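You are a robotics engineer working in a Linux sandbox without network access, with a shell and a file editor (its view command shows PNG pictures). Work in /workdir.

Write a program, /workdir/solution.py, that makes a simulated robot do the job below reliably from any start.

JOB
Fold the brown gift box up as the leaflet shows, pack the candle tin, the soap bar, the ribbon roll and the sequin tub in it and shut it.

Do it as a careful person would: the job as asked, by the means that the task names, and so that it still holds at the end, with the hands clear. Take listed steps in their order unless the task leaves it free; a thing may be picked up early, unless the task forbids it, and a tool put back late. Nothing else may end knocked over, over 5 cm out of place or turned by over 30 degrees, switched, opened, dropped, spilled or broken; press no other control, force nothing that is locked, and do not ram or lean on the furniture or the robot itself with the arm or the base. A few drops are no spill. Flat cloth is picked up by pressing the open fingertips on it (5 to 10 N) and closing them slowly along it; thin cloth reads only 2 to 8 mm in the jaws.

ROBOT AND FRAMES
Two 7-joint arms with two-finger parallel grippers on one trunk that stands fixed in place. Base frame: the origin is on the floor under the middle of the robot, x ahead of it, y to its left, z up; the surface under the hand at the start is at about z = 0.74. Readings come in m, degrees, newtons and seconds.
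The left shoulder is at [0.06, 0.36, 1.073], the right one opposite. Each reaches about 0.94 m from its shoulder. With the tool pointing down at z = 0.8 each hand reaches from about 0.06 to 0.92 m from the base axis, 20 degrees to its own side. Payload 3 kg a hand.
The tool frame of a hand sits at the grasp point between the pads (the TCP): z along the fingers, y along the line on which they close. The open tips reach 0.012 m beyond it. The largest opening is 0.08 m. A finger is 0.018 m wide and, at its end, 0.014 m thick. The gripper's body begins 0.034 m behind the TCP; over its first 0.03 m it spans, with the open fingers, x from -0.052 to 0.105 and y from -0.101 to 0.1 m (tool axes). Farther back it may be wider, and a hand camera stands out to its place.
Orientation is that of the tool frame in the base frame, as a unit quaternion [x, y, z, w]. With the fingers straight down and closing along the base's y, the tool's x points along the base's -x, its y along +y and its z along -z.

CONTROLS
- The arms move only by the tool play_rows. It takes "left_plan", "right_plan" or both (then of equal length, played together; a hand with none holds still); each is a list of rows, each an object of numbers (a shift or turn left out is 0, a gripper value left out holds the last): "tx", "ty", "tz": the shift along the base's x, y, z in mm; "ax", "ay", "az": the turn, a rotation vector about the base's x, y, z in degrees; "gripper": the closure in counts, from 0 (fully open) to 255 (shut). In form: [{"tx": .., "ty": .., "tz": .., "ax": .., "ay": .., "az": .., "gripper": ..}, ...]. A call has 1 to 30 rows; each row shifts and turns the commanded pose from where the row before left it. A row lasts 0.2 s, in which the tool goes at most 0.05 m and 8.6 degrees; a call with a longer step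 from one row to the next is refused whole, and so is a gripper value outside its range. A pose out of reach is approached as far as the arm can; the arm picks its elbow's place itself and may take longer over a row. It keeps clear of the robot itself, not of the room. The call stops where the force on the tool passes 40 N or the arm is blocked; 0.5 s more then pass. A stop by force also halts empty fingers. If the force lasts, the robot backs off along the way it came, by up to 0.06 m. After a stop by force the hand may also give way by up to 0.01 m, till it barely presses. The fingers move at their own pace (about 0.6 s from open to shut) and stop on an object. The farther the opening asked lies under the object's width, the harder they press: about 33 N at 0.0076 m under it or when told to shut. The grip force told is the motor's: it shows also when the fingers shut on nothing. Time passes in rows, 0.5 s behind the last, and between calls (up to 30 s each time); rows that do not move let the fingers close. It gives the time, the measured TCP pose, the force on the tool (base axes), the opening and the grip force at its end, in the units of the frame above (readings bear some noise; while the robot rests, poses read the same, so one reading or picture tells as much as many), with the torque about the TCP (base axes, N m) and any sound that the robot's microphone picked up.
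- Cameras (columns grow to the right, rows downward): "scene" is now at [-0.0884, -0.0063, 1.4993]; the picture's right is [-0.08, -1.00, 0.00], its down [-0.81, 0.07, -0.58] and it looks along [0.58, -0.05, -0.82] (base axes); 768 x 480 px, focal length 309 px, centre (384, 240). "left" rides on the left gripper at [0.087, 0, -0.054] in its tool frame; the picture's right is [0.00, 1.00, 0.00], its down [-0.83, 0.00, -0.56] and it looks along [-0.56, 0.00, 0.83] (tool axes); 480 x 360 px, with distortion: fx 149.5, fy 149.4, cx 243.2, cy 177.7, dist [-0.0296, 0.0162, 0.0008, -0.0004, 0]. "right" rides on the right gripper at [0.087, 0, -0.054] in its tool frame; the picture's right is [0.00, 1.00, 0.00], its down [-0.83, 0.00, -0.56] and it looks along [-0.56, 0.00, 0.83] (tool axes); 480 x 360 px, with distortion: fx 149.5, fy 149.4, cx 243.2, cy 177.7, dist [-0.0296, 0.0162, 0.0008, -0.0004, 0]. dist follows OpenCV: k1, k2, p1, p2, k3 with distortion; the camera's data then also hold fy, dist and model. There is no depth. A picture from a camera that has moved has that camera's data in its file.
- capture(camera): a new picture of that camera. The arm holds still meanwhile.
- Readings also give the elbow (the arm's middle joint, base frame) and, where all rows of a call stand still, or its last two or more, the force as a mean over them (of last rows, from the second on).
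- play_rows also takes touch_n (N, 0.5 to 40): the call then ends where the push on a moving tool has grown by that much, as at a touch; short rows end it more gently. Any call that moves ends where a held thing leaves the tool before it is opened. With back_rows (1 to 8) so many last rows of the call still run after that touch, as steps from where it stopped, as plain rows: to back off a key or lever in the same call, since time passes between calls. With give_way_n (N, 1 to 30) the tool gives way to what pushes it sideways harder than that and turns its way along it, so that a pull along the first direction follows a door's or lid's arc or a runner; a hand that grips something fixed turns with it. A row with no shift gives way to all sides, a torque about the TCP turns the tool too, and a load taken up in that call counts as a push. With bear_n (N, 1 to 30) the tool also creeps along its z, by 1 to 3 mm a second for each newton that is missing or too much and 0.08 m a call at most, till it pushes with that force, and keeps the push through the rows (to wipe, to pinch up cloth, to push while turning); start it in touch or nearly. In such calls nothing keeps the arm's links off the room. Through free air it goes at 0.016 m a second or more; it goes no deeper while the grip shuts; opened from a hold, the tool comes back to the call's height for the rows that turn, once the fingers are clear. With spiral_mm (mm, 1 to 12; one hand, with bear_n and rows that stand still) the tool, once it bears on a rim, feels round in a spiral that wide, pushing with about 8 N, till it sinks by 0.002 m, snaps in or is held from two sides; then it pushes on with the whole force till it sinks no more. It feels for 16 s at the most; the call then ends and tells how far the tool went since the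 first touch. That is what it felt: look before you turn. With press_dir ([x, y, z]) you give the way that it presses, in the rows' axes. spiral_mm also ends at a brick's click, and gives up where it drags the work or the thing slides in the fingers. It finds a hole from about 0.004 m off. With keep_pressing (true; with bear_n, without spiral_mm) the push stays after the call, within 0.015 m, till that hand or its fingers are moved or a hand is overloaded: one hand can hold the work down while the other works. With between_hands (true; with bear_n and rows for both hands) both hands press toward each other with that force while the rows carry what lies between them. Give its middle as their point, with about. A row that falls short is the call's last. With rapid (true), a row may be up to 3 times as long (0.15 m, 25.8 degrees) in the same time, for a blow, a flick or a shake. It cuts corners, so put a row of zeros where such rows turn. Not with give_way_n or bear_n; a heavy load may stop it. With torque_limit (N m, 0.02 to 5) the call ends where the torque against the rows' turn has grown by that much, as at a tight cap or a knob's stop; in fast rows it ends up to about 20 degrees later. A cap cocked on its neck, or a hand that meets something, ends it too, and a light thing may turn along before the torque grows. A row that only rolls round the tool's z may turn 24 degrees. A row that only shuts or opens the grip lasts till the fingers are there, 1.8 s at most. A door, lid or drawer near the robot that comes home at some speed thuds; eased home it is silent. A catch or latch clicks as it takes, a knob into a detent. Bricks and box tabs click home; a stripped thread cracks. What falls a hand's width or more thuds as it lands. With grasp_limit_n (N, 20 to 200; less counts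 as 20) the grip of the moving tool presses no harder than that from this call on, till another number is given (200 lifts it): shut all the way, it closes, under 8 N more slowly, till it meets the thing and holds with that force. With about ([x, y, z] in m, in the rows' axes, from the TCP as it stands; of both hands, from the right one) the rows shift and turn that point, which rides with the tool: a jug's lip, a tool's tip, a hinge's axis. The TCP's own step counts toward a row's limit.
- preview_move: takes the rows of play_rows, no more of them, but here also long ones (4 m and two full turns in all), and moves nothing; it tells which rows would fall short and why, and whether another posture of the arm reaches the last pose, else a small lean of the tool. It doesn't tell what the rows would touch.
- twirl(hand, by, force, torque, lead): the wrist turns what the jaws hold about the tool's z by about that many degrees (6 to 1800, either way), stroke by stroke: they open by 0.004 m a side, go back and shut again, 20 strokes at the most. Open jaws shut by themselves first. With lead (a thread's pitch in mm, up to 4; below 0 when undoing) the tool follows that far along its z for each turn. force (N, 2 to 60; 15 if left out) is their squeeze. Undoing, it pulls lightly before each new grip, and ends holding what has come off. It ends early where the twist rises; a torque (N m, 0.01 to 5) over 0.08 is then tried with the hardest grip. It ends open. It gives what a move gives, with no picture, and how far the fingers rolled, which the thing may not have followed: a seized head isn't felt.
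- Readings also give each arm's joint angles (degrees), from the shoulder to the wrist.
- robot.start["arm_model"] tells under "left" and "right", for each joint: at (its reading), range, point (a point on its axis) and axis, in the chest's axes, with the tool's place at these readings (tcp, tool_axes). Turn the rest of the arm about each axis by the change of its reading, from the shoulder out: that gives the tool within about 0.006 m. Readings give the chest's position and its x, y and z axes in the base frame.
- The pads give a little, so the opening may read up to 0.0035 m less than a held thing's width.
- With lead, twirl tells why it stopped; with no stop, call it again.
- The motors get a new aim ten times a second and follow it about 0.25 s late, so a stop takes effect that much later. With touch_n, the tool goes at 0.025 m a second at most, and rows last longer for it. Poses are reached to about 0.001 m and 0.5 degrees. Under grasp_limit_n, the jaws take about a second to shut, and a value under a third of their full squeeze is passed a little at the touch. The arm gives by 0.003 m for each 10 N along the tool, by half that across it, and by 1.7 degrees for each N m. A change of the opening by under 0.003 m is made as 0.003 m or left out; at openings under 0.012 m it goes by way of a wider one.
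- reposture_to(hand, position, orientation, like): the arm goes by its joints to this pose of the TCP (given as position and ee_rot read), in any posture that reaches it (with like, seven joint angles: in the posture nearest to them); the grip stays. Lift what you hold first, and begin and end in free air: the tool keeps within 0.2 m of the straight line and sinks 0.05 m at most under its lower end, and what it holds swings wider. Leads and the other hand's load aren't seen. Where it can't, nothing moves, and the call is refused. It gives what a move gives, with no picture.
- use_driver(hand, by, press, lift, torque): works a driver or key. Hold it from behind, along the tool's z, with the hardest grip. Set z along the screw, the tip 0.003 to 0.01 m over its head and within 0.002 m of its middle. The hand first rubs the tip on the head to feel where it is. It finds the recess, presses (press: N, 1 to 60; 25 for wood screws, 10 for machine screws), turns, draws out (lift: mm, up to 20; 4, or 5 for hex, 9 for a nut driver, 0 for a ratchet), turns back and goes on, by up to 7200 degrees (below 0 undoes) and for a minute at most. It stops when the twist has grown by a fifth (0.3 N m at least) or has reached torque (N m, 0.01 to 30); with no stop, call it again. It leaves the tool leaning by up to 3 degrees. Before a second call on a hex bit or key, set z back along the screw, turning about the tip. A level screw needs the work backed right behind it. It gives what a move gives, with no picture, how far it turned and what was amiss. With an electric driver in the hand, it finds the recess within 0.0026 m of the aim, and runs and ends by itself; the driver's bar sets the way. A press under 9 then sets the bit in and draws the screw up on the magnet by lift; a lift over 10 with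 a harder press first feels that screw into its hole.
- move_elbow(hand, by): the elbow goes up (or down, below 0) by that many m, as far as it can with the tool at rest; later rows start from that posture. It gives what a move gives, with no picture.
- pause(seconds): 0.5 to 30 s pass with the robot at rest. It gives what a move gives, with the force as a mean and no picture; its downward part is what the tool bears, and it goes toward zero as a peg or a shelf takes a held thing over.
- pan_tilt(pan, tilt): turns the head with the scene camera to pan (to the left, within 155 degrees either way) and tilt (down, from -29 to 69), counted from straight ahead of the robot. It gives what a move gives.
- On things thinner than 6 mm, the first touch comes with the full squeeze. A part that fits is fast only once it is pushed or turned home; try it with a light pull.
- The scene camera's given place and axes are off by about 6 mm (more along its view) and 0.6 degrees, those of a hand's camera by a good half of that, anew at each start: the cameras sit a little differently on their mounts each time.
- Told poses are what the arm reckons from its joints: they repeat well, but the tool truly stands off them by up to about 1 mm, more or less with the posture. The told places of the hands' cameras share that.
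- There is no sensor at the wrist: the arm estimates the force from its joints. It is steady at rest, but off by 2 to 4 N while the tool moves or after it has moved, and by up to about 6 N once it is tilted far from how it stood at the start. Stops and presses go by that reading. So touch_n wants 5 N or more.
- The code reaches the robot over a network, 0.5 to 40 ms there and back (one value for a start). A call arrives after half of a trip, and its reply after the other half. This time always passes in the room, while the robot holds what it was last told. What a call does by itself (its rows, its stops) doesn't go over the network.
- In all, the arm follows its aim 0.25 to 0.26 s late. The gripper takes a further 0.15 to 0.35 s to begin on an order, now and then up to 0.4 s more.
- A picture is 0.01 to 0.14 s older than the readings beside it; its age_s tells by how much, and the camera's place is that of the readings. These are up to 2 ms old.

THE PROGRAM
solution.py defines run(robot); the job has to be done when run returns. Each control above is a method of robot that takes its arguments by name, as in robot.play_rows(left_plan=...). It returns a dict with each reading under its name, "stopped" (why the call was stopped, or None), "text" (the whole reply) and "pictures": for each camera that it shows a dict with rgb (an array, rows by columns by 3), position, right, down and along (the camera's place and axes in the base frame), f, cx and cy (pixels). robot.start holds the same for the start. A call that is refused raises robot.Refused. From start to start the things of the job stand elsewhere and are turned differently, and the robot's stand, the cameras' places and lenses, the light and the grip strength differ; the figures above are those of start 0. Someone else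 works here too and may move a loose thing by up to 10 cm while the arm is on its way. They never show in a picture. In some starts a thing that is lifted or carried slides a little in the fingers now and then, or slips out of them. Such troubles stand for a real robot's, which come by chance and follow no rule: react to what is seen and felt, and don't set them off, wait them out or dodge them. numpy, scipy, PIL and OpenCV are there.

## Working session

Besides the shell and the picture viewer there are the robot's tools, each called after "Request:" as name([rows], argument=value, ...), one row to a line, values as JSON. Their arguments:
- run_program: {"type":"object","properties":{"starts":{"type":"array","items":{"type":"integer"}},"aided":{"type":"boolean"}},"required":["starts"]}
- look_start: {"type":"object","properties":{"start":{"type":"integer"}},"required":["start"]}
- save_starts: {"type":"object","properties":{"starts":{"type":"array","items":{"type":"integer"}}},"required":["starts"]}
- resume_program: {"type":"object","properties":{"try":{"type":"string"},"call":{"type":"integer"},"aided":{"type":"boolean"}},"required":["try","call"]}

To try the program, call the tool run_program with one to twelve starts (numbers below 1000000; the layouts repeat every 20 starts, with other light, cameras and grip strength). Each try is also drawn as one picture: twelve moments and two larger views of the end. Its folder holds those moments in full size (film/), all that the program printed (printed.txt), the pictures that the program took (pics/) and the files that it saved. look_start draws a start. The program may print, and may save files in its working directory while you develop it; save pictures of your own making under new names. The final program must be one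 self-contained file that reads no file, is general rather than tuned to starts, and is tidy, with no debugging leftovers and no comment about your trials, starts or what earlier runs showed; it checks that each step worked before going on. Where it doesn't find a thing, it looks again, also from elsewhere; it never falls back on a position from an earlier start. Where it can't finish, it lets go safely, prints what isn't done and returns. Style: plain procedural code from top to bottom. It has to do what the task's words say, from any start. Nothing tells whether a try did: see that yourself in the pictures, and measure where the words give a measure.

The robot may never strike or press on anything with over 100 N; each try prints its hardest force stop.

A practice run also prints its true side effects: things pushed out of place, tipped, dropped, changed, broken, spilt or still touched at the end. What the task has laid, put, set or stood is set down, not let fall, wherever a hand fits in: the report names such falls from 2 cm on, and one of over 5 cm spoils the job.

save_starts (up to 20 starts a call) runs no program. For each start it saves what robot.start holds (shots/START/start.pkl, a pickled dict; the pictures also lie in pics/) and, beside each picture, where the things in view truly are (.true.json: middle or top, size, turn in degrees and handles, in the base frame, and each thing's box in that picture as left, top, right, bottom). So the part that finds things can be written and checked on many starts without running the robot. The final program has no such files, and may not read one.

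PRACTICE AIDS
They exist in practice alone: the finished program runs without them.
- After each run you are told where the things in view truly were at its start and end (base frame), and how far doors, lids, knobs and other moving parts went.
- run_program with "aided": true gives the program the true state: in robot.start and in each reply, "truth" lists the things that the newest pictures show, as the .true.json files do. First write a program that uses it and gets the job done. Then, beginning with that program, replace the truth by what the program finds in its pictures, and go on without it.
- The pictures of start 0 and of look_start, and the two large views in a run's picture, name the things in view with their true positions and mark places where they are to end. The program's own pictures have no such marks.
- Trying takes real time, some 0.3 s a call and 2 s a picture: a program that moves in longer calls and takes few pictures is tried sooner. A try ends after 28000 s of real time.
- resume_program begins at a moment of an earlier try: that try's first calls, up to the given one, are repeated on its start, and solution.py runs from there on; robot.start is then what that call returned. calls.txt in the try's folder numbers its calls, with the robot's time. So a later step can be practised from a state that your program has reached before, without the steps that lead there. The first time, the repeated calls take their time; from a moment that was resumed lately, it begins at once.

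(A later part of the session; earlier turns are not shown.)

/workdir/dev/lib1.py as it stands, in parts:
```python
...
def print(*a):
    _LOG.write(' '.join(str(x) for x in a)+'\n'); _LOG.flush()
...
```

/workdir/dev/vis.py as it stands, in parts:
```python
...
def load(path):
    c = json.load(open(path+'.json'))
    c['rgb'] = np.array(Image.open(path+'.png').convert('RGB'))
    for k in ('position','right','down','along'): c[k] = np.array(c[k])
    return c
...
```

```bash
cd /workdir; cat dev/see.py; cat dev/dbg.py
```

```text
# Colours as (log red/green, log blue/green), counted from the table's pink.
CARD_TINT = np.array([-0.01, -0.30])


def prism(outline, top, foot=0):
    """The corners of an upright convex body, from one half of its outline."""
    return np.array([(sx * x, y, z) for x, y in outline for sx in (1, -1) for z in (foot, top)], float)


def drum(radius, top, foot=0):
    return prism([(radius * sin(a), radius * cos(a)) for a in range(0, 181, 15)], top, foot)


PANELS = {
    "floor": prism([(96.5, -91.5), (96.5, 144)], CARD),
    "sides": prism([(140, -147), (149, -138), (149, 138), (140, 147)], CARD),
    "front wall": prism([(98, -145), (98, -91.5)], CARD),
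    "inner wall": prism([(92, -204), (92, -145)], CARD),
    "lid": prism([(92, 144), (92, 317)], CARD),
    "wings": prism([(92, 150), (109, 157), (123, 170), (137, 197), (137, 292), (92, 310)], CARD),
    "flap": prism([(87, 317), (76, 362.7)], CARD),
}
TRAY = prism([(98, -93.2), (98, 88)], 55.5)


def capture(robot, camera):
    """A picture with each pixel's colour; the table's pink is the commonest colour that has card beside it."""
    picture = dict(robot.capture(camera=camera)["pictures"][camera], camera=camera)
    rgb = cv2.GaussianBlur(picture["rgb"].astype(np.float32) + 1, (0, 0), 0.6)
    tint = np.log(rgb[..., [0, 2]] / rgb[..., [1]])
    if camera not in state["pink"]:
        counts = np.histogram2d(*tint.reshape(-1, 2).T, 200, [(-1, 1)] * 2)[0]
        counts = cv2.GaussianBlur(counts, (0, 0), 1.5)
        pairs = counts * np.roll(counts, np.rint(-100 * CARD_TINT).astype(int), (0, 1))
        state["pink"][camera] = np.array(np.unravel_index(pairs.argmax(), pairs.shape)) / 100 - 0.995
    picture["tint"] = (tint - state["pink"][camera]).astype(np.float32)
    picture["tint"][rgb.max(axis=2) < 35] = np.nan
    return picture


def lens(picture):
    """The camera's place and axes, corrected for the way it sits on its mount."""
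    mount = state["mount"].get(picture["camera"], np.zeros(6))
    axes = np.column_stack([picture["right"], picture["down"], picture["along"]])
    return 1000 * np.array(picture["position"]) + axes @ mount[:3], axes @ Rotation.from_rotvec(mount[3:], degrees=True).as_matrix()


def grid(middle, half, step):
    steps = np.arange(-(half // step), half // step + 1) * step
    return np.stack(np.meshgrid(middle[0] + steps, middle[1] + steps, [TABLE], indexing="ij"), axis=-1)[:, :, 0]


def tints_at(picture, points):
    eye, axes = lens(picture)
    x, y, depth = np.moveaxis((points - eye) @ axes, -1, 0)
    x, y = (np.clip(v / np.maximum(depth, 1e-3), -5, 5) for v in (x, y))
    k1, k2, p1, p2, k3 = picture.get("dist", [0] * 5)
    r2 = x * x + y * y
    bulge = 1 + r2 * (k1 + r2 * (k2 + r2 * k3))
    column = picture["cx"] - 0.5 + picture["f"] * (x * bulge + 2 * p1 * x * y + p2 * (r2 + 2 * x * x))
    row = picture["cy"] - 0.5 + picture.get("fy", picture["f"]) * (y * bulge + p1 * (r2 + 2 * y * y) + 2 * p2 * x * y)
    row[r2 > 4.5] = -9
    return cv2.remap(picture["tint"], column.astype(np.float32), row.astype(np.float32), cv2.INTER_LINEAR, borderValue=(np.nan, np.nan))


def like(tints, tint, within):
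    return (np.linalg.norm(tints - tint, axis=-1) < within).astype(np.uint8)


def beside(mask, solid, reach):
    return cv2.dilate(cv2.erode(mask, np.ones((solid, solid))), np.ones((reach, reach)))


def frame_of(pose):
    """Origin and axes of the box: y toward the lid, x away from the robot."""
    axes = turn(Z, pose[2])
    return np.array([pose[0], pose[1], TABLE]), axes * [np.sign(axes[0, 0]) or 1, 1, 1]


def outside(points, eye, pose, bodies):
    """How far points of the table lie outside the outline of the bodies, as seen from the eye."""
    origin, axes = frame_of(pose)
    gaps = []
    for body in bodies:
        rays = origin + body @ axes.T - eye
        sides = ConvexHull(eye[:2] + rays[:, :2] * (TABLE - eye[2]) / rays[:, 2:]).equations
        gaps.append((points[..., :2] @ sides[:, :2].T + sides[:, 2]).max(axis=-1))
    return np.min(gaps, axis=0)


def card_edges(picture, pose):
    """Rays, in the camera's axes, to where card meets table."""
    points = grid(pose, 420, 1)
    tints = tints_at(picture, points)
    border = cv2.morphologyEx((tints[..., 1] < CARD_TINT[1] / 2).astype(np.uint8), cv2.MORPH_GRADIENT, np.ones((3, 3)))
    border &= beside(like(tints, 0, 0.11), 5, 15) & beside(like(tints, CARD_TINT, 0.16), 5, 15)
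    eye, axes = lens(picture)
    return (points[border > 0][::3] - eye) @ axes


def edge_misses(picture, rays, pose):
    eye, axes = lens(picture)
    rays = rays @ axes.T
    return outside(eye + rays * (TABLE - eye[2]) / rays[:, 2:], eye, pose, state["bodies"].values())


def search_box(pictures, middle, half, yaws):
    """The rough pose at which the box covers the most card next to the table, and the least table."""
    step, size = 4, 420
    points, patch = grid(middle, half + size, step), grid(middle, size, step)
    views = []
    for picture in pictures:
        tints = tints_at(picture, points)
        table = like(tints, 0, 0.11)
        views.append((lens(picture)[0], np.float32(like(tints, CARD_TINT, 0.13) & beside(table, 3, 9)) - table))
    found = []
    for yaw in yaws:
        score = sum(cv2.matchTemplate(view, np.float32(outside(patch, eye, (*middle[:2], yaw), state["bodies"].values()) < 0), cv2.TM_CCORR)
                    for eye, view in views)
        found.append((score.max(), *grid(middle, half, step).reshape(-1, 3)[score.argmax(), :2], yaw))
    return np.array(max(found)[1:])


def fit_box(pictures, pose, cameras=()):
    """Fit the pose, and the mounts of the cameras named, to the card's edges; also tells the length of edge that fits."""
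    edges = [(picture, card_edges(picture, pose)) for picture in pictures]

    def misses(values):
        state["mount"].update(zip(cameras, values[3:].reshape(-1, 6)))
        seen = [edge_misses(picture, rays, values[:3]) * 250 / np.linalg.norm(rays, axis=1) for picture, rays in edges]
        return np.concatenate([*seen, (values[:3] - pose) / 20, values[3:] / 10])

    values = np.concatenate([pose, np.zeros(6 * len(cameras))])
    for within in (14, 6, 3):
        edges = [(picture, rays[abs(edge_misses(picture, rays, values[:3])) < within]) for picture, rays in edges]
        values = least_squares(misses, values, loss="cauchy", f_scale=within / 4, xtol=1e-5).x
    return values[:3], 1.5 * np.sum(abs(misses(values)) < 1.5)

np.set_printoptions(suppress=True, precision=1, linewidth=200)
_LOG = open('log.txt', 'w')
def log(*a):
    _LOG.write(' '.join(str(x) for x in a)+'\n'); _LOG.flush()
SHORT = {'left side':'Ls','right side':'Rs','left front ear':'Lfe','right front ear':'Rfe','left back ear':'Lbe','right back ear':'Rbe','front wall':'fw','wall top':'top','inner wall':'in','back wall':'bw','lid':'lid','lid flap':'flap','left lid wing':'Lw','right lid wing':'Rw'}
import pickle
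_REC = open('rec.pkl', 'wb')
def note(r):
    if 'left_position' in r and 'aim' in state:
        pickle.dump(dict({k: v for k, v in r.items() if k != 'pictures'}, aim=dict(state['aim']), frame=state.get('frame')), _REC); _REC.flush()
    extra = [l for l in r['text'].split('\n') if not l.startswith(('time','left_','right_','chest','head','left joints','right joints','taken','stops so far'))]
    if extra: log('  !!', extra)
    if 'truth' in r: state['truth'] = r['truth']
def tr():
    return {t['name'].replace('brown gift box', '').strip(): t for t in state.get('truth', [])}
def true_pose():
    T = tr()
    M = {'front wall': (0,-91.8), 'back wall': (0,91.4), 'left side': (-96.5,0), 'right side': (96.5,0)}
    flat = lambda *n: all(k in T and abs(T[k]['now'])<3 for k in n)
    if flat('front wall'): M['wall top'] = (0,-144.9)
    if flat('back wall'): M['lid'] = (0,144.4)
    if flat('back wall','lid'): M['lid flap'] = (0,317.2); M['left lid wing'] = (-92,231); M['right lid wing'] = (92,231)
    A = [M[k] for k in M if k in T]; B = [T[k]['pivot'][:2] for k in M if k in T]
    if '' in T: A.append((0,0)); B.append(T['']['centre'][:2])
    if len(A) < 2: return None
    A = np.array(A)@[1,1j]; B = np.array(B)@[1,1j]*1000
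    w = np.sum((B-B.mean())*np.conj(A-A.mean())); w /= abs(w)
    o = B.mean()-w*A.mean()
    return np.array([o.real, o.imag, np.degrees(np.angle(w))])
def frame_from_truth():
    x, y, yaw = true_pose()
    F = turn(Z, yaw)
    if F[0,0] < 0: F[:,0] *= -1
    state['frame'] = (np.array([x, y, TABLE]), F)
def angles():
    return {SHORT[k]: t['now'] for k, t in tr().items() if 'now' in t}
def rep(tag, h=None):
    r = state['reading']; T = tr()
    s = f"{tag} t={r['time']}"
    o, F = state['frame']
    if h: s += f" {h[0]} {F.T@(measured(h)[0]-o)} F{F.T@force(h)} w={r[h+'_gripper_width']*1000:.1f}"
    s += ' ' + ' '.join(f'{k}={v:.0f}' for k, v in sorted(angles().items()) if abs(v) > 1.5)
    if '' in T: s += f" | box {F.T@(np.array(T['']['centre'])*1000-o)} {T['']['yaw']:.0f} {T['']['tilt']}"
    if W['c'][0] < 40: s += ' CLR %.0f %s %s' % W['c']
    if W['j'][0] < 12: s += ' LIM %.0f %s' % W['j']
    if W['e'] > 2: s += ' IKERR %.0f' % W['e']
    W.update(c=(999,'',''), j=(999,''), e=0)
    log(s)
def snap(robot, *cams):
    for c in cams or ('scene',): note(robot.capture(camera=c))
def begin(robot):
    state['reading'] = robot.start
    if 'left_position' not in robot.start: state['reading'] = robot.pause(seconds=0.5)
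    note(state['reading'])
    state['aim'] = {h: (*measured(h), min(80, state['reading'][h+'_gripper_width']*1000)) for h in ('left','right')}
    if 'RESUME' in globals() and state['reading']['time'] > 5:
        state['aim'] = {h: (np.array(a[0]), np.array(a[1]), a[2]) for h, a in RESUME['aim'].items()}
        state['frame'] = tuple(map(np.array, RESUME['frame']))

W = dict(c=(999,'',''), j=(999,''), e=0)
def watch(aims):
    r = state['reading']
    q = {h: np.radians(r[h+'_joint angles']) for h in ('left','right')}
    for i in range(max(len(v) for v in aims.values())):
        for h, rows in aims.items():
            if i < len(rows):
                q[h], e = ik(h, q[h], *rows[i][:2]); W['e'] = max(W['e'], e)
                m = np.degrees(np.minimum(q[h]-LIM[:,0], LIM[:,1]-q[h]))
                if m.min() < W['j'][0]: W['j'] = (m.min(), h[0]+str(m.argmin()+1))
        W['c'] = min(W['c'], clearance(q['left'], q['right']))
```

```bash
cd /workdir; cat dev/kin.py; cat dev/dry.py; sed -n '/^def main/,$p' solution.py
```

```text
import numpy as np, pickle
from scipy.spatial.transform import Rotation
DH = [(0,333,0),(0,0,-90),(0,316,90),(82.5,0,90),(-82.5,384,-90),(0,0,90),(88,0,90)]
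LIM = np.radians([[-164,164],[-99,99],[-164,164],[6,174],[-164,164],[-33,179],[-209,119]])
SG = np.array([1,1,1,-1,1,-1,1]); OFF = np.radians([0,0,0,0,0,180,45])
MIR = np.diag([1.,-1,1])
def frames(q):
    T = np.eye(4); T[:3,3] = (60,-360,740); out = []
    for (a,d,al),t in zip(DH, SG*q+OFF):
        ca,sa = np.cos(np.radians(al)),np.sin(np.radians(al)); c,s = np.cos(t),np.sin(t)
        T = T@np.array([[c,-s,0,a],[s*ca,c*ca,-sa,-sa*d],[s*sa,c*sa,ca,ca*d],[0,0,0,1]]); out.append(T)
    E = np.eye(4); E[:3,:3] = Rotation.from_euler('z',135,degrees=True).as_matrix(); E[2,3] = 207
    out.append(T@E); return out
def toR(h, p, R):
    return (p, R) if h=='right' else (MIR@p, MIR@R@MIR)
def fk(h, q):
    T = frames(q)[-1]; return toR(h, T[:3,3], T[:3,:3])
def jac(Ts):
    p = Ts[-1][:3,3]
    return np.array([[*np.cross(T[:3,2], p-T[:3,3])/1000, *T[:3,2]] for T in Ts[:7]]).T*SG
def load_rec(path):
    out = []
    with open(path,'rb') as f:
        while True:
            try: out.append(pickle.load(f))
            except Exception: return out
def ik(h, q, p, R, pull=0.0, Q0=np.radians([0,0,0,90,0,73,-45]), iters=6):
    p, R = toR(h, p, R); q = q.copy()
    for i in range(iters):
        Ts = frames(q); J = jac(Ts)
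        e = np.r_[(p-Ts[-1][:3,3])/1000, Rotation.from_matrix(R@Ts[-1][:3,:3].T).as_rotvec()]
        if i and np.abs(e).max() < 1e-4: break
        P = J.T@np.linalg.inv(J@J.T+1e-4*np.eye(6))
        dq = P@e
        if i == 0: dq += (np.eye(7)-P@J)@(Q0-q)*pull
        q = np.clip(q+dq, LIM[:,0], LIM[:,1])
    return q, np.linalg.norm(e[:3])*1000
def seg(a,b,r,n): return [(*(np.array(a)+(np.array(b)-np.array(a))*t), r) for t in np.linspace(0,1,n)]
SPH = {
 2: seg((0,0,-200),(0,0,-60),58,4)+seg((82,0,0),(82,55,0),56,2),
 3: seg((0,0,0),(0,0,55),56,2)+seg((-82,70,0),(-82,120,0),56,2),
 4: seg((0,0,-260),(0,10,-200),55,3)+seg((0,45,-160),(0,88,-70),36,4)+seg((0,85,-30),(0,75,5),45,2),
 5: seg((0,0,5),(45,0,5),48,2)+seg((88,-10,0),(88,40,0),44,3),
 7: seg((0,0,-170),(0,0,-125),44,3)+seg((0,-78,-58),(0,78,-58),23,8)+seg((0,-78,-82),(0,78,-82),24,8)+seg((-34,0,-60),(-34,0,-70),19,2)+seg((50,0,-80),(88,0,-68),18,3)+seg((0,0,0),(0,0,-25),16,2),
}
SPH = {k: np.array(v,float) for k,v in SPH.items()}
def spheres(h, q):
    Ts = frames(q); P = np.vstack([S[:,:3]@Ts[k][:3,:3].T+Ts[k][:3,3] for k,S in SPH.items()])
    return (P if h=='right' else P@MIR)
RAD = np.concatenate([S[:,3] for S in SPH.values()]); NAME = [f'{k+1}.{i}' for k,S in SPH.items() for i in range(len(S))]
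def clearance(ql, qr):
    A, B = spheres('left', ql), spheres('right', qr)
    D = np.linalg.norm(A[:,None]-B[None],axis=2)-RAD[:,None]-RAD[None]
    i, j = np.unravel_index(D.argmin(), D.shape)
    return D[i,j], NAME[i], NAME[j]
import sys, os, json, pickle, numpy as np
sys.path.insert(0,'/workdir/dev')
import kin
from scipy.spatial.transform import Rotation
class Robot:
    class Refused(Exception): pass
    def __init__(s, n):
        if '_' in n:
            r = kin.load_rec(f'/workdir/runs/{n.split(":")[0]}/rec.pkl')
            t = [float(l.split()[1]) for l in open(f'/workdir/runs/{n.split(":")[0]}/calls.txt') if l.split()[0]==n.split(':')[1]][0]
            s.start = min(r, key=lambda r: abs(r['time']-t)); s.truth = s.start['truth']
            s.q = {h: np.radians(s.start[h+'_joint angles']) for h in ('left','right')}
            s.aim = {h: list(a) for h, a in s.start['aim'].items()}; s.t = t
            return
        s.start = pickle.load(open(f'/workdir/shots/{n}/start.pkl','rb'))
        s.truth = s.start['truth'] = json.load(open(f'/workdir/shots/{n}/pics/000_scene.true.json'))['things']
        s.q = {h: np.radians(s.start[h+'_joint angles']) for h in ('left','right')}
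        s.aim = {h: [np.array(s.start[h+'_position'])*1000, Rotation.from_quat(s.start[h+'_ee_rot']).as_matrix(), 80] for h in s.q}; s.t = 0
    def reading(s):
        r = dict(stopped=None, text='time', time=round(s.t,1), truth=s.truth, pictures={})
        for h in s.q:
            p,R = kin.fk(h,s.q[h])
            r.update({h+'_position':p/1000, h+'_ee_rot':Rotation.from_matrix(R).as_quat(), h+'_force':[0,0,0], h+'_torque':[0,0,0], h+'_gripper_width':s.aim[h][2]/1000, h+'_grasp_force':0, h+'_joint angles':np.degrees(s.q[h])})
        return r
    def play_rows(s, left_plan=None, right_plan=None, **k):
        for h,plan in (('left',left_plan),('right',right_plan)):
            for row in plan or []:
                a = s.aim[h]; a[0] = a[0]+[row.get(k,0) for k in ('tx','ty','tz')]
                a[1] = Rotation.from_rotvec([row.get(k,0) for k in ('ax','ay','az')],degrees=True).as_matrix()@a[1]
                if 'gripper' in row: a[2] = 80*(1-row['gripper']/255)
                s.q[h],_ = kin.ik(h,s.q[h],a[0],a[1])
        s.t += 0.5+0.2*len(left_plan or right_plan); return s.reading()
    def pause(s, seconds): return s.reading()
    def capture(s, camera): return dict(text='time', truth=s.truth, pictures={})
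os.makedirs('/tmp/dry',exist_ok=True); os.chdir('/tmp/dry')
for n in sys.argv[1:]:
    g = {}; exec(compile(open('/workdir/solution.py').read(),'solution.py','exec'), g); g['run'](Robot(n))
    print('== start', n)
    for l in open('log.txt'):
        k = min([l.find(w) for w in (' CLR',' LIM',' IKERR') if w in l] or [-1])
        if k >= 0: print(l.split(' t=')[0], l[k:].rstrip())
def main(robot):
    begin(robot); snap(robot, 'scene'); frame_from_truth()
    A, B = 'left', 'right'
    crease(robot, A, (56,317.2), Y, 45.5, -X, 135, 0)
    move(robot, A, [at((0, 370, 120), Y, 30)])
    hold(robot, B, front(-90, 56), sink=7, height=110); snap(robot, 'scene'); frame_from_truth()
    raise_back_wall(robot, A, -1)
    shut_lid(robot, A, B)
    snap(robot, 'left', 'right', 'scene'); rep('end')

def run(robot):
    try: main(robot)
    except Trouble as e:
        log('TROUBLE', e); snap(robot, 'left', 'right', 'scene'); rep('trouble', 'left'); rep('trouble', 'right')
RESUME = {'aim': {'left': ([567.4522673841079, 285.167103357429, 770.006517259949], [[0.024524146304130124, 0.9996989671684555, 0.0007357243891239037], [0.9992494060642263, -0.02453517968801392, 0.029977482181926786], [0.029986509105671008, 1.0842021724855044e-19, -0.9995503035223667]], 0.0), 'right': ([504.39549033498366, 64.6787785887048, 747.6096960541738], [[-0.9996938624282826, 0.02470839181891815, -0.0012949119448847632], [0.0247423002815459, 0.9983238167337591, -0.05231993424038612], [0.0, -0.052335956242943855, -0.9986295347545742]], 80.0)}, 'frame': [[503.63709907708323, -73.33680645949781, 740.0], [[0.9996989671684554, 0.02453517968801392, 0.0], [-0.02453517968801392, 0.9996989671684554, 0.0], [0.0, 0.0, 0.9999999999999999]]]}
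```

View /workdir/start0/pics/000_scene.png

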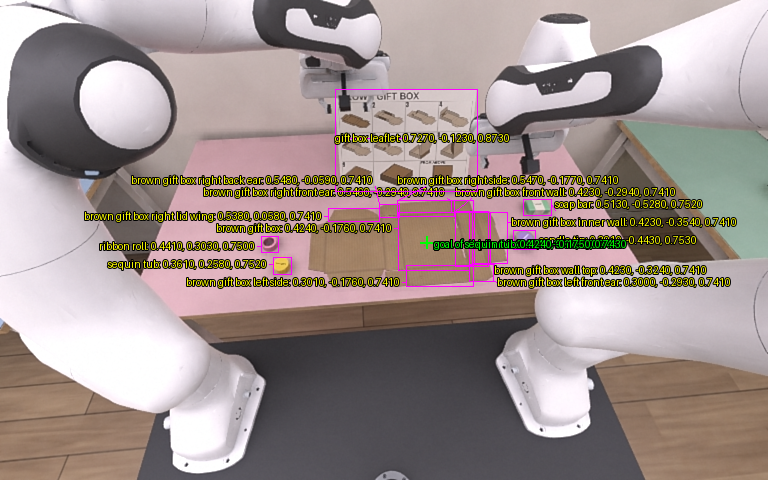

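```bash
cd /workdir; python3 - <<'E'
import pickle, numpy as np
L = pickle.load(open('dev/layouts.pkl','rb'))
for n in range(20):
    T = L[n]['things']
    s = f"{n:2d} edge={L[n]['edge']:.3f} "
    for t in (T if isinstance(T,list) else T.values()):
        if 'centre' in t and 'now' not in t:
            s += f"| {t['name'][:10]} {t['centre'][0]*1000:.0f},{t['centre'][1]*1000:.0f} {t.get('yaw',0):.0f} "
    print(s)
E
cat /tmp/t1.py; cat dev/vis.py; cat dev/last.sh; for r in 022 023 024 025 026 027 028; do echo == $r; ls runs/${r}_start8; done | head -80
```

```text
import sys, json, pickle, time; sys.path.insert(0,'/workdir/dev')
from scipy.spatial import ConvexHull
from scipy.optimize import least_squares
exec(open('/workdir/dev/motion.py').read()+open('/workdir/dev/see.py').read())
from PIL import Image
np.set_printoptions(suppress=True, precision=2, linewidth=220)
L = pickle.load(open('dev/layouts.pkl','rb'))
class R:
    def __init__(s,n): s.s=pickle.load(open(f'shots/{n}/start.pkl','rb'))
    def capture(s,camera): return s.s
acc=np.zeros((170*5,600*3+1))
allp=[]
for n in range(20):
    state.update(pink={},mount={},bodies=dict(PANELS)); r=R(n); t=time.time()
    P=[capture(r,c) for c in ('scene','left','right')]
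    p0=search_box(P[:1],(550,0),400,range(0,360,4)); t1=time.time()
    b=L[n]['things']['brown gift box']; tp=np.array([b['centre'][0]*1000,b['centre'][1]*1000,b['yaw']])
    d=lambda p:(p-tp+180)%360-180
    s=f'{n} {d(p0)} {t1-t:.1f}s'
    for q in P:
        p,l=fit_box([q],p0); s+=f" | {state['pink'][q['camera']]} {d(p)} {l:.0f}"
        if q['camera']!='scene' and l>700:
            eye,ax=lens(q); rr=card_edges(q,p)@ax.T; pts=eye+rr; o,F=frame_of(p); allp.append(((pts-o)@F)[np.linalg.norm(rr,axis=1)<450])
    print(s, '%.1f'%(time.time()-t1))
pickle.dump(np.vstack(allp),open('/tmp/pts.pkl','wb'))
import json, numpy as np, cv2
from PIL import Image
def load(path):
    c = json.load(open(path+'.json'))
    c['rgb'] = np.array(Image.open(path+'.png').convert('RGB'))
    for k in ('position','right','down','along'): c[k] = np.array(c[k])
    return c
def project(c, P):
    d = P - c['position']
    z = d @ c['along']; x = d @ c['right']/z; y = d @ c['down']/z
    if 'dist' in c:
        k1,k2,p1,p2,k3 = c['dist']; r2 = x*x+y*y
        s = 1+k1*r2+k2*r2**2+k3*r2**3
        x, y = x*s+2*p1*x*y+p2*(r2+2*x*x), y*s+p1*(r2+2*y*y)+2*p2*x*y
    return np.stack([c['cx']+c['f']*x, c['cy']+c.get('fy',c['f'])*y], -1)
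def ortho(c, o, yaw, xr, yr, res, z):
    ys = np.arange(yr[0], yr[1], res); xs = np.arange(xr[0], xr[1], res)
    Y, X = np.meshgrid(ys, xs)
    co, si = np.cos(yaw), np.sin(yaw)
    P = np.stack([o[0]+co*X-si*Y, o[1]+si*X+co*Y, np.full_like(X, z)], -1)
    uv = (project(c, P)-0.5).astype(np.float32)
    return cv2.remap(c['rgb'], uv[...,0], uv[...,1], cv2.INTER_CUBIC)
#!/bin/bash
d=$(ls -d /workdir/runs/* | tail -1); echo $d; cat $d/log.txt
== 022
calls.txt
film
film.png
log.txt
pics
printed.txt
rec.pkl
solution.py
== 023
calls.txt
film
film.png
log.txt
pics
printed.txt
rec.pkl
solution.py
== 024
calls.txt
film
film.png
log.txt
pics
printed.txt
rec.pkl
solution.py
== 025
calls.txt
film
film.png
log.txt
pics
printed.txt
rec.pkl
solution.py
== 026
calls.txt
film
film.png
log.txt
pics
printed.txt
rec.pkl
solution.py
== 027
calls.txt
film
film.png
log.txt
pics
printed.txt
rec.pkl
solution.py
== 028
calls.txt
film
film.png
log.txt
pics
printed.txt
rec.pkl
solution.pyTraceback (most recent call last):
  File "<stdin>", line 5, in <module>
TypeError: unsupported format string passed to tuple.__format__
```

```bash
cd /workdir; python3 - <<'E'
import pickle, numpy as np
L = pickle.load(open('dev/layouts.pkl','rb'))
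for n in range(20):
    T = L[n]['things']
    s = f"{n:2d} edge={np.round(L[n]['edge'],3)} "
    for k,t in sorted(T.items()):
        if 'centre' in t and 'now' not in t:
            s += f"| {k[:6]} {t['centre'][0]*1000:.0f},{t['centre'][1]*1000:.0f} {t.get('yaw',0):.0f} "
    print(s)
print(L[0]['things']['gift box leaflet'])
print(L[0]['things']['soap bar'])
for n in (0,1,2,7):
    s=pickle.load(open(f'shots/{n}/start.pkl','rb')); print(n, s['left_position'], s['right_position'], s['left_ee_rot'], s['right_ee_rot'], s['head pan, tilt'], s['left_joint angles'], s['right_joint angles'])
E
grep -l "def roll_front_wall\|lock" runs/*/solution.py; for r in 021 022 023 024 025 026 027 028 029 030 031; do echo "== $r"; sed -n '/^def main/,/^def run/p' runs/${r}_start8/solution.py | head -40; done
```

```text
 0 edge=[256.  -0.] | brown  424,-176 0 | candle 391,-443 -52 | gift b 727,-123 -94 | ribbon 441,303 -176 | sequin 361,258 78 | soap b 513,-528 -93 
 1 edge=[344.      0.573] | brown  529,70 15 | candle 473,-189 94 | gift b 834,61 -87 | ribbon 723,492 40 | sequin 443,503 44 | soap b 637,-334 155 
 2 edge=[ 3.50e+02 -2.86e-01] | brown  493,62 149 | candle 646,-440 39 | ribbon 559,320 -39 | sequin 451,365 15 | soap b 425,-457 -109 
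 3 edge=[300.  -0.] | brown  538,-103 10 | candle 487,-379 166 | gift b 805,-41 -85 | ribbon 357,384 -165 | sequin 349,255 162 | soap b 622,-403 83 
 4 edge=[120.     -2.291] | brown  457,24 -7 | candle 360,-366 -93 | gift b 731,-39 -95 | ribbon 610,442 130 | sequin 311,468 -167 | soap b 527,-313 30 
 5 edge=[504.     -0.859] | brown  616,9 7 | candle 636,-414 -136 | ribbon 729,383 144 | sequin 744,465 106 | soap b 650,-314 157 
 6 edge=[120.     -2.005] | brown  439,-48 28 | candle 451,-389 109 | gift b 778,34 -76 | ribbon 312,397 -170 | sequin 445,475 -172 | soap b 680,-324 -53 
 7 edge=[526.     -1.146] | brown  684,-43 -17 | candle 677,-326 0 | ribbon 677,436 160 | sequin 639,350 156 | soap b 706,-418 -162 
 8 edge=[394.  -0.] | brown  542,-87 -1 | candle 615,-406 -20 | ribbon 587,372 12 | sequin 688,340 -95 | soap b 544,-508 -123 
 9 edge=[2.96e+02 2.86e-01] | brown  554,-64 167 | candle 618,-514 -13 | ribbon 372,218 139 | sequin 422,382 -159 | soap b 401,-490 167 
10 edge=[3.44e+02 2.86e-01] | brown  498,-10 -150 | candle 531,-422 -120 | ribbon 511,392 64 | sequin 388,271 15 | soap b 773,-256 -167 
11 edge=[364.  -0.] | brown  521,-112 32 | candle 460,-518 157 | ribbon 440,310 -109 | sequin 671,215 10 | soap b 676,-455 164 
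12 edge=[340.      0.573] | brown  476,-74 -4 | candle 444,-346 -82 | ribbon 645,291 -101 | sequin 540,365 -84 | soap b 678,-381 -56 
13 edge=[396.      0.859] | brown  539,-40 -16 | candle 602,-440 -171 | ribbon 621,365 -38 | sequin 488,364 -28 | soap b 711,-321 -165 
14 edge=[4.82e+02 2.86e-01] | brown  644,40 28 | candle 842,-303 -137 | ribbon 597,483 -75 | sequin 722,418 -93 | soap b 640,-457 -13 
15 edge=[340.  -0.] | brown  592,23 28 | candle 535,-355 95 | ribbon 491,470 45 | sequin 610,449 40 | soap b 479,-461 -60 
16 edge=[246.  -0.] | brown  430,18 -8 | candle 398,-300 26 | gift b 793,-103 -90 | ribbon 389,457 162 | sequin 675,334 119 | soap b 557,-331 -33 
17 edge=[252.  -0.] | brown  442,16 -3 | candle 344,-355 4 | gift b 747,95 -80 | ribbon 364,415 76 | sequin 593,411 85 | soap b 635,-272 105 
18 edge=[ 3.82e+02 -2.86e-01] | brown  538,-35 20 | candle 772,-462 0 | ribbon 465,410 -40 | sequin 570,419 123 | soap b 738,-354 68 
19 edge=[388.      0.859] | brown  618,-26 -28 | candle 463,-405 126 | ribbon 462,328 -126 | sequin 709,371 -111 | soap b 581,-332 134 
{'name': 'gift box leaflet', 'centre': [0.727, -0.123, 0.873], 'size': [0.42, 0.193, 0.265], 'yaw': -94.0, 'tilt': 0, 'foot_top_z': [0.74, 1.005], 'box': [335, 89, 477, 191]}
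{'name': 'soap bar', 'centre': [0.513, -0.528, 0.752], 'size': [0.07, 0.044, 0.024], 'yaw': -93.0, 'tilt': 0, 'foot_top_z': [0.74, 0.764], 'box': [523, 199, 551, 215]}
0 [0.6111, 0.0416, 1.066] [0.4309, -0.3104, 1.0241] [-0.001, 1.0, 0.0, 0.001] [0.0, 1.0, 0.0, 0.0] [-4.8, 54.6] [26.3, 15.6, 4.2, 98.7, -1.3, 65.7, 30.9] [3.1, -27.5, 4.4, 153.7, 2.6, 53.8, 5.5]
1 [0.5361, 0.2963, 0.985] [0.6865, -0.1118, 1.0782] [0.002, 1.0, 0.001, 0.0] [0.0, 1.0, -0.001, 0.0] [9.3, 47.9] [3.6, -4.8, 4.0, 137.9, 0.4, 46.8, 7.1] [17.6, 22.3, 4.9, 87.0, -2.1, 70.7, 22.8]
2 [0.59, 0.3124, 0.9863] [0.4933, -0.2329, 1.0] [0.0, 1.0, 0.001, 0.0] [0.0, 1.0, 0.0, 0.0] [-4.9, 50.5] [4.2, 3.3, 1.0, 127.8, -0.2, 48.9, 5.2] [9.7, -11.1, 6.5, 142.4, 1.7, 48.6, 15.0]
7 [0.5458, 0.2026, 1.0811] [0.5243, -0.2532, 1.0074] [0.0, 1.0, 0.0, 0.0] [0.0, 1.0, 0.0, 0.0] [-3.3, 46.8] [11.6, -6.7, 6.1, 124.8, 0.8, 61.9, 17.4] [7.2, -7.5, 5.6, 137.3, 1.0, 50.2, 12.2]
runs/023_start8/solution.py
runs/024_start8/solution.py
runs/025_start8/solution.py
runs/026_start8/solution.py
runs/027_start8/solution.py
runs/028_start8/solution.py
runs/029_start8/solution.py
runs/030_start8/solution.py
runs/031_start8/solution.py
runs/032_start8/solution.py
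runs/033_start8/solution.py
runs/034_start8/solution.py
runs/035_start8/solution.py
runs/036_start8/solution.py
runs/037_start8/solution.py
runs/038_start8/solution.py
runs/039_start8/solution.py
runs/040_start8/solution.py
== 021
== 022
== 023
== 024
== 025
== 026
== 027
== 028
== 029
== 030
== 031
```

```bash
cd /workdir; for r in 021 022 023 024 025 026 027 028 029 030; do echo "== $r"; sed -n '/^def run/,$p' runs/${r}_start8/solution.py | grep -v RESUME | cut -c1-220; done
```

```text
== 021
def run(robot):
    begin(robot); frame_from_truth()
    A, B = 'left', 'right'
    move_both(robot, {A: [at((0,250,150), -X, 0)], B: [at((0,-100,150), -X, 0)]})
    snap(robot)
    for gap, sink, speed in ((0,3,20),(0,6,20),(0,10,20),(0,6,60),(80,6,20)):
        snap(robot); frame_from_truth()
        hold(robot, B, at((0,30,CARD), -X, gap), sink=sink, height=30)
        for p in ((30,30),(30,55),(0,55),(0,30)):
            move(robot, B, [at((*p,CARD-sink), -X, gap)], speed=speed); rep(f'drag {gap} {sink} {speed}', B)
    move(robot, B, [at((0,30,20), -X, 0)])
    snap(robot); frame_from_truth()
    hold(robot, B, at((0,0,CARD), -X, 0), sink=6, height=30)
    hold(robot, A, at((0,230,CARD), -X, 0), sink=6, height=30)
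    for a in (-5,-10,-5,0):
        R = turn(Z,a)
        move_both(robot, {A: [at(R@(0,230,CARD-6), R@-X, 0)], B: [at((0,0,CARD-6), R@-X, 0)]}, speed=30); rep(f'rot {a}', A); log(true_pose())
== 022
def run(robot):
    begin(robot); frame_from_truth()
    A, B = 'left', 'right'
    move_both(robot, {A: [at((0,250,150), -X, 0)], B: [at((0,-100,150), -X, 0)]})
    snap(robot)
    drag(robot, A, B, np.array([504,-75,TABLE]))
    move(robot, B, [at((0,-170,90), -Y, 0)])
    for sx in (1, -1):
        snap(robot); frame_from_truth()
        hold(robot, A, at((-sx*25,70,CARD), -X, 80))
        frame_from_truth()
        crease(robot, B, (sx*96.5, -78), sx*X, 53.5, -Y, 151, 10, sx<0)
        move(robot, B, [at((0,-170,90), -Y, 0)])
    hold(robot, A, at((0,100,CARD), -X, 80), sink=7)
    snap(robot); frame_from_truth()
    for sx in (1, -1):
        fold_ear(robot, B, sx, -1)
    move(robot, B, [at((0,-250,150), -Y, 0)])
    snap(robot); rep('end')
== 023
def run(robot):
    begin(robot); snap(robot, 'right'); frame_from_truth()
    A, B = 'left', 'right'
    hold(robot, A, at((0,100,CARD), -X, 80), sink=7, height=25)
    for sx in (1, -1):
        nudge_side(robot, B, sx, -70, -Y)
    move(robot, B, [at((25,-200,150), -X, 32)])
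    hold(robot, A, at((-45,70,CARD), -X, 80), height=25)
    snap(robot, 'right'); frame_from_truth()
    roll_front_wall(robot, B)
    snap(robot, 'left', 'right'); rep('end')
== 024
def run(robot):
    begin(robot); snap(robot, 'right'); frame_from_truth()
    A, B = 'left', 'right'
    hold(robot, A, at((0,100,CARD), -X, 80), sink=7, height=25)
    for sx in (1, -1):
        nudge_side(robot, B, sx, -70, -Y)
    move(robot, B, [at((25,-200,150), -X, 32)])
    hold(robot, A, at((-45,70,CARD), -X, 80), height=25)
    snap(robot, 'right'); frame_from_truth()
    roll_front_wall(robot, B)
    snap(robot, 'left', 'right'); rep('end')
== 025
def run(robot):
    begin(robot); snap(robot, 'right', 'left')
    A, B = 'left', 'right'
    inner = lambda z, g: at((25, -93.2+max(g,10), z), -X, g, -Z, max(g,10)/2, Y)
    for z, g in ((27,18),(29,14),(30,10),(30,6),(28,6),(25,6),(25,30)):
        move(robot, B, [inner(z, g)]*4, speed=25); rep(f'close {z} {g}', B); log(state['reading']['right_grasp_force'])
    snap(robot, 'left', 'right'); rep('end')
== 026
def run(robot):
    begin(robot); snap(robot, 'right', 'left'); frame_from_truth()
    A, B = 'left', 'right'
    inner = lambda z, g, lean=0: at((25, -93.2+max(g,10), z), -X, g, leaning(-Y, lean), max(g,10)/2, Y)
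    for z, g in ((25,42),(14,42),(14,32),(14,24),(14,18),(14,12),(14,0),(14,0),(14,30)):
        move(robot, B, [inner(z, g)]*5, speed=25); rep(f'close {z} {g}', B); log(state['reading']['right_grasp_force'])
    snap(robot, 'left', 'right'); rep('end')
== 027
def run(robot):
    begin(robot); snap(robot, 'right', 'left'); frame_from_truth()
    A, B = 'left', 'right'
    inner = lambda z, g, lean=0: at((25, -88.3, z), -X, g)
    for z, g in ((14,12),(12,12),(10,12),(8,12),(6,12),(4,12),(2,12),(0,12),(20,12),(20,30),(70,30)):
        move(robot, B, [inner(z, g)]*3, speed=25); rep(f'close {z} {g}', B)
    log(state['reading']['text'], list(state['reading']))
    snap(robot, 'left', 'right'); rep('end')
== 028
def run(robot):
    begin(robot); snap(robot, 'right', 'left'); frame_from_truth()
    A, B = 'left', 'right'
    move(robot, A, [raised(state['aim'][A], 120), at((0,150,120), Y, 0)])
    hold(robot, B, at((0,-88.3,56), -Y, 70, leaning(-Y, 8), ahead=5), sink=8, height=90)
    snap(robot, 'left')
    for sx in (1, -1):
        fold_ear(robot, A, sx, 1, 155)
    move(robot, A, [at((0,330,120), Y, 0)]); rep('away')
    move(robot, B, [raised(state['aim'][B], 100), at((0,100,100), -X, 80)])
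    snap(robot, 'left', 'right'); frame_from_truth()
    hold(robot, B, at((0,194,CARD), -X, 80, leaning(Y, 3), 54, Y))
    snap(robot, 'left')
    for sx in (1, -1):
        crease(robot, A, (sx*92, 292), sx*X, 45, Y, 160, 10, sx < 0)
    crease(robot, A, (55, 317.2), Y, 45.5, Y, 175, 0)
    snap(robot, 'left', 'scene'); rep('end')
== 029
def run(robot):
    begin(robot); snap(robot, 'right', 'left'); frame_from_truth()
    A, B = 'left', 'right'
    state['aim'][A] = (state['aim'][A][0] + (measured(A)[0]-state['aim'][A][0]), state['aim'][A][1], 0)
    for sx in (1, -1):
        crease(robot, A, (sx*92, 292), sx*X, 45, Y, 160, 10, sx < 0)
    crease(robot, A, (55, 317.2), Y, 45.5, Y, 175, 0)
    snap(robot, 'left', 'scene'); rep('end')
== 030
def run(robot):
    begin(robot); snap(robot, 'left'); 
    A, B = 'left', 'right'
    out = state['frame'][1] @ Y
    s0 = state['aim'][A]; rep('start', A); rep('holder', B)
    for a in range(2, 25, 2):
        move(robot, A, [shifted(s0, 45.5*(cos(a)-1)*out + 45.5*sin(a)*Z)]); rep(f'a {a}', A); log(np.degrees(measured(A)[1][:,2]), angles().get('flap'))
    snap(robot, 'left', 'scene'); rep('end')
```

```bash
cd /workdir; for r in 023 024 025 026; do echo "== $r"; sed -E 's/ \| box.*//' runs/${r}_start8/log.txt | cut -c1-200; done
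```

```text
== 023
hold t=96.6 l [ -1.2 100.8  14.5] F[-4.7  7.1 28.3] w=80.0 Lbe=-2 Ls=74 Rs=71
nudged t=101.0 r [111.  -69.4  50.9] F[ 1.8 -0.2  1.1] w=0.0 Lbe=-2 Ls=74 Rfe=94 Rs=92
nudge done t=102.1 r [130.6 -69.3  90.4] F[-0.4 -0.8  0.5] w=0.0 Lbe=-2 Ls=74 Rfe=94 Rs=79
nudged t=106.8 r [-111.1  -69.9   51. ] F[-2.5 -0.7  1. ] w=0.0 Lbe=-2 Lfe=90 Ls=92 Rs=79
nudge done t=107.9 r [-130.1  -70.2   89.6] F[-0.9 -1.4 -0.3] w=0.0 Lbe=-2 Lfe=90 Ls=80 Rs=79
hold t=113.8 l [-46.1  70.5  14.3] F[-4.8  5.7 37.1] w=80.0 Lbe=-2 Lfe=90 Ls=80 Rfe=94 Rs=79
  !! ['stopped in row 6 (left hand): the force on the tool passed its limit at 41 N (the readings are from after the stop); the commanded pose is now the measured one']
edge t=117.6 r [  25.2 -229.6   13.1] F[-1.9 -7.   5.8] w=31.0 Lbe=-2 Lfe=90 Ls=80 Rfe=94 Rs=79
lifted t=121.9 r [  24.  -212.7   65.8] F[ 0.2 -2.  -0.9] w=32.0 Lbe=-2 Lfe=90 Ls=80 Rfe=94 Rs=79
rest t=123.1 r [  24.5 -244.2   65.7] F[-0.9  0.3 -0.5] w=32.0 Lbe=-2 Lfe=90 Ls=80 Rs=79
edge t=126.6 r [  25.4 -230.5   13.4] F[-2.9 -8.6 10. ] w=30.7 Lbe=-2 Lfe=90 Ls=80 Rfe=94 Rs=79
lifted t=133.9 r [  24.1 -185.1  100.1] F[ 1.8 -1.8  0.1] w=32.0 Lbe=-2 Lfe=90 Ls=80 Rfe=94 Rs=79
wall t=134.8 r [  24.  -167.4  103.3] F[-1.  -0.7 -0.3] w=32.0 Lbe=-2 Lfe=90 Ls=80 Rfe=94 Rs=79
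wall t=136.0 r [  24.5 -143.5  108.5] F[-0.2 -1.3 -0.1] w=32.0 Lbe=-2 Lfe=90 Ls=80 Rfe=94 Rs=79
wall t=137.3 r [  23.9 -109.8  107.6] F[-0.5 -0.6  0.7] w=32.0 Lbe=-2 Lfe=90 Ls=80 Rfe=94 Rs=79
wall t=138.4 r [ 24.  -92.4  94.9] F[ 0.9  1.  -0.7] w=32.0 Lbe=-2 Lfe=90 Ls=80 Rfe=94 Rs=79
wall t=139.5 r [ 24.3 -82.9  74. ] F[ 0.9 -1.2 -0.7] w=32.0 Lbe=-2 Lfe=90 Ls=80 Rfe=94 Rs=79
roll t=140.5 r [ 24.1 -82.9  65.4] F[0.3 0.5 0.6] w=32.0 Lbe=-2 Lfe=90 Ls=80 Rfe=94 Rs=79
roll t=141.4 r [ 25.1 -83.1  55.7] F[-0.5 -0.  -1.5] w=32.0 Lbe=-2 Lfe=90 Ls=80 Rfe=94 Rs=79
roll t=142.3 r [ 24.6 -81.9  47.1] F[ 0.  -1.8 -1.4] w=32.0 Lbe=-2 Lfe=90 Ls=80 Rfe=94 Rs=79
roll t=143.3 r [ 25.  -81.   40.7] F[-0.1 -0.7  0.1] w=32.0 Lbe=-2 Lfe=90 Ls=80 Rfe=94 Rs=79
roll t=144.2 r [ 24.3 -80.1  33.5] F[ 0.8 -0.9 -1.2] w=32.0 Lbe=-2 Lfe=90 Ls=80 Rfe=94 Rs=79
close t=145.5 r [ 24.5 -81.7  33.9] F[ 1.2 -0.9 -1. ] w=24.0 Lbe=-2 Lfe=90 Ls=80 Rfe=94 Rs=79
0.2
close t=146.9 r [ 24.3 -84.8  33.9] F[ 0.6 -0.8 -1. ] w=17.9 Lbe=-2 Lfe=90 Ls=80 Rfe=94 Rs=79
0.0
close t=148.2 r [ 24.3 -86.7  33.9] F[ 0.6 -1.  -1.4] w=14.1 Lbe=-2 Lfe=90 Ls=80 Rfe=94 Rs=79
0.0
end t=148.2 Lbe=-2 Lfe=90 Ls=80 Rfe=94 Rs=79
== 024
hold t=96.6 l [ 0.1 99.7 14.6] F[ 1.4  0.6 14. ] w=79.7 Lbe=-2 Ls=74 Rs=71
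nudged t=101.1 r [111.1 -69.9  51.3] F[ 2.2 -2.2  0.7] w=0.0 Lbe=-2 Ls=74 Rfe=94 Rs=92
nudge done t=102.3 r [130.  -69.8  89.5] F[ 0.2 -0.6  0.6] w=0.0 Lbe=-2 Ls=74 Rfe=94 Rs=79
nudged t=107.0 r [-111.6  -69.5   50.6] F[-1.2 -0.3 -0.3] w=0.0 Lbe=-2 Lfe=90 Ls=92 Rs=79
nudge done t=108.1 r [-130.9  -69.8   89.5] F[-0.4  0.3  0.8] w=0.0 Lbe=-2 Lfe=90 Ls=80 Rs=79
hold t=113.9 l [-44.9  70.4  14.5] F[ 0.6  2.  19.8] w=80.0 Lbe=-2 Lfe=90 Ls=80 Rfe=94 Rs=79
table t=116.8 r [  25.2 -240.5   13.4] F[-3.3 -3.1  6.8] w=31.7 Lbe=-2 Lfe=90 Ls=80 Rfe=94 Rs=79
edge -3.0 -0.6 t=117.9 r [  25.4 -232.    13.7] F[ 0.6 -9.5  3.3] w=30.7 Lbe=-2 Lfe=90 Ls=80 Rfe=94 Rs=79
edge -6.1 -1.4 t=118.6 r [  25.5 -231.2   13.7] F[ -0.2 -13.7   3.8] w=30.1 Lbe=-2 Lfe=90 Ls=80 Rfe=94 Rs=79
lifted t=122.2 r [  25.5 -213.9   65.8] F[ 2.7 -5.4 -0.5] w=31.4 Lbe=-2 Lfe=90 Ls=80 Rfe=94 Rs=79 fw=18 in=11 top=12
rest t=124.5 r [  25.  -236.1   13.4] F[-3.5 -0.3  7. ] w=31.7 Lbe=-2 Lfe=90 Ls=80 Rfe=94 Rs=79 fw=2
edge -3.0 -2.3 t=125.5 r [  24.7 -230.3   13.6] F[-1.4 -2.2  3.1] w=31.7 Lbe=-2 Lfe=90 Ls=80 Rfe=94 Rs=79 fw=2
edge -7.8 -3.3 t=126.2 r [  24.5 -229.3   13.6] F[-1.6 -9.8  4.4] w=30.4 Lbe=-2 Lfe=90 Ls=80 Rfe=94 Rs=79 fw=2
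lifted t=132.5 r [  24.3 -182.9  101.7] F[-0.2 -1.5 -2. ] w=31.7 Lbe=-2 Lfe=90 Ls=80 Rfe=94 Rs=79 fw=46 in=8 top=9
wall t=133.5 r [  24.5 -167.7  104.1] F[-0.6 -3.   3.1] w=31.7 Lbe=-2 Lfe=90 Ls=80 Rfe=94 Rs=79 fw=56 in=8 top=9
wall t=134.6 r [  24.2 -142.4  107.8] F[-1.8 -0.8  0.3] w=31.7 Lbe=-2 Lfe=90 Ls=80 Rfe=94 Rs=79 fw=72 in=7 top=8
wall t=135.9 r [  24.1 -109.9  107.5] F[ 0.4 -3.8 -1.1] w=31.7 Lbe=-2 Lfe=96 Ls=80 Rfe=96 Rs=79 fw=91 in=6 top=7
wall t=137.1 r [ 24.3 -91.8  96.8] F[-2.1 -3.3  3.4] w=31.7 Lbe=-2 Lfe=114 Ls=80 Rfe=111 Rs=79 fw=94 in=13 top=22
wall t=138.2 r [ 25.1 -80.6  76.6] F[-0.3  0.1  8.5] w=32.3 Lbe=-2 Lfe=105 Ls=80 Rfe=106 Rs=79 fw=93 in=14 top=52
roll t=139.1 r [ 25.3 -81.2  70.2] F[-1.7  0.9 12. ] w=32.6 Lbe=-2 Lfe=106 Ls=82 Rfe=108 Rs=82 fw=90 in=14 top=64
roll t=140.2 r [ 25.2 -78.9  61. ] F[-0.5  2.6 10.4] w=32.6 Lbe=-2 Lfe=108 Ls=91 Rfe=112 Rs=92 fw=91 in=13 top=85
roll t=141.1 r [ 25.5 -78.4  61.5] F[-8.8 -1.5 34.2] w=32.6 Lbe=-2 Lfe=108 Ls=91 Rfe=111 Rs=92 fw=91 in=14 top=85
  !! ['stopped in row 2 (right hand): the force on the tool passed its limit at 53 N (the readings are from after the stop); the commanded pose is now the measured one']
roll t=141.9 r [ 26.7 -76.6  63.7] F[ 0.2 -2.1  5.7] w=32.0 Lbe=-2 Lfe=106 Ls=90 Rfe=109 Rs=90 fw=91 in=9 top=85
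  !! ['stopped in row 5 (right hand): the force on the tool passed its limit at 48 N (the readings are from after the stop); the commanded pose is now the measured one']
roll t=143.3 r [ 28.  -76.   64.1] F[-1.4  0.1  7.1] w=32.3 Lbe=-2 Lfe=102 Ls=90 Rfe=106 Rs=90 fw=91 in=12 top=84
  !! ['stopped in row 6 (right hand): the force on the tool passed its limit at 46 N (the readings are from after the stop); the commanded pose is now the measured one']
close t=144.8 r [ 29.4 -75.1  62.8] F[2.4 0.5 3.9] w=37.4 Lbe=-2 Lfe=98 Ls=88 Rfe=101 Rs=89 fw=90 in=28 top=75
0.4
close t=147.4 r [ 26.1 -81.3  38.9] F[ 1.6  4.4 15.2] w=20.2 Lbe=-2 Lfe=91 Ls=90 Rfe=91 Rs=90 fw=90 in=60 top=98
7.4
close t=148.7 r [ 25.6 -83.9  38.3] F[-0.5  3.9 13.4] w=19.8 Lbe=-2 Lfe=90 Ls=90 Rfe=90 Rs=90 fw=90 in=62 top=97
17.2
end t=148.7 Lbe=-2 Lfe=90 Ls=90 Rs=90 fw=90 in=62 top=97
== 025
close 27 18 t=150.3 r [ 24.8 -84.6  38.4] F[-0.4 -0.1  2.2] w=20.2 Lbe=-2 Lfe=90 Ls=90 Rs=90 fw=90 in=62 top=97
6.6
close 29 14 t=151.6 r [ 23.8 -87.7  38.8] F[ 0.1  1.5 -0.8] w=19.5 Lbe=-2 Lfe=90 Ls=90 Rs=90 fw=89 in=64 top=96
16.6
close 30 10 t=153.0 r [ 24.5 -89.   40.5] F[-1.4  3.2  1.7] w=18.2 Lbe=-2 Lfe=90 Ls=89 Rs=89 fw=89 in=71 top=91
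28.3
close 30 6 t=154.3 r [ 24.5 -89.1  40.5] F[-1.6  2.9  1.9] w=17.9 Lbe=-2 Lfe=90 Ls=89 Rs=89 fw=89 in=71 top=91
27.6
close 28 6 t=155.6 r [ 24.4 -89.5  39.5] F[-1.7  2.7  3.3] w=17.9 Lbe=-2 Lfe=90 Ls=89 Rs=89 fw=89 in=72 top=90
28.0
close 25 6 t=157.0 r [ 24.5 -89.5  39. ] F[-3.4  2.1  9.9] w=17.9 Lbe=-2 Lfe=90 Ls=89 Rs=89 fw=89 in=74 top=89
27.7
close 25 30 t=158.7 r [ 25.  -80.4  34.6] F[ 0.5 -2.4  0.8] w=30.7 Lbe=-2 Lfe=91 Ls=89 Rs=89 fw=90 in=63 top=85
2.4
end t=158.7 Lbe=-2 Lfe=91 Ls=89 Rs=89 fw=90 in=63 top=85
== 026
close 25 42 t=160.3 r [ 24.3 -73.4  35.7] F[-0.7  0.4  1.6] w=41.9 Lbe=-2 Ls=89 Rs=89 fw=87 in=58 top=81
0.1
close 14 42 t=162.2 r [ 24.6 -73.4  23.8] F[-0.8 -0.9  1.4] w=41.9 Lbe=-2 Ls=89 Rs=89 fw=88 in=60 top=80
1.1
close 14 32 t=164.0 r [ 23.6 -78.2  23.8] F[-0.9  1.1  0.2] w=33.0 Lbe=-2 Ls=89 Rs=89 fw=88 in=72 top=81
2.5
  !! ['stopped in row 3 (right hand): the held thing left the tool; the commanded pose is now the measured one']
close 14 24 t=164.8 r [ 24.2 -82.5  23.7] F[-1.2  1.  -0.1] w=23.4 Lbe=-2 Ls=89 Rs=89 fw=89 in=75 top=88
1.6
close 14 18 t=166.4 r [ 25.1 -84.3  25.8] F[ 0.7 -0.9 -0.3] w=20.8 Lbe=-2 Ls=89 Rs=89 fw=89 in=82 top=84
10.5
close 14 12 t=167.9 r [ 25.  -87.2  26.1] F[ 2.7 -1.2  0.5] w=16.0 Lbe=-2 Ls=88 Rs=88 fw=89 in=97 top=74
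15.9
close 14 0 t=169.4 r [ 24.7 -88.2  25.3] F[ 0.1 -1.1 -1.7] w=9.3 Lbe=-2 Ls=88 Rs=88 fw=90 in=108 top=72
31.0
close 14 0 t=171.0 r [ 24.8 -88.1  25.4] F[ 0.2 -0.9 -1.7] w=9.3 Lbe=-2 Ls=88 Rs=88 fw=90 in=108 top=72
31.2
close 14 30 t=172.9 r [ 25.2 -78.4  25.7] F[-0.7 -0.   0. ] w=30.1 Lbe=-2 Ls=88 Rs=88 fw=90 in=104 top=76
0.0
end t=172.9 Lbe=-2 Ls=88 Rs=88 fw=90 in=104 top=76
```

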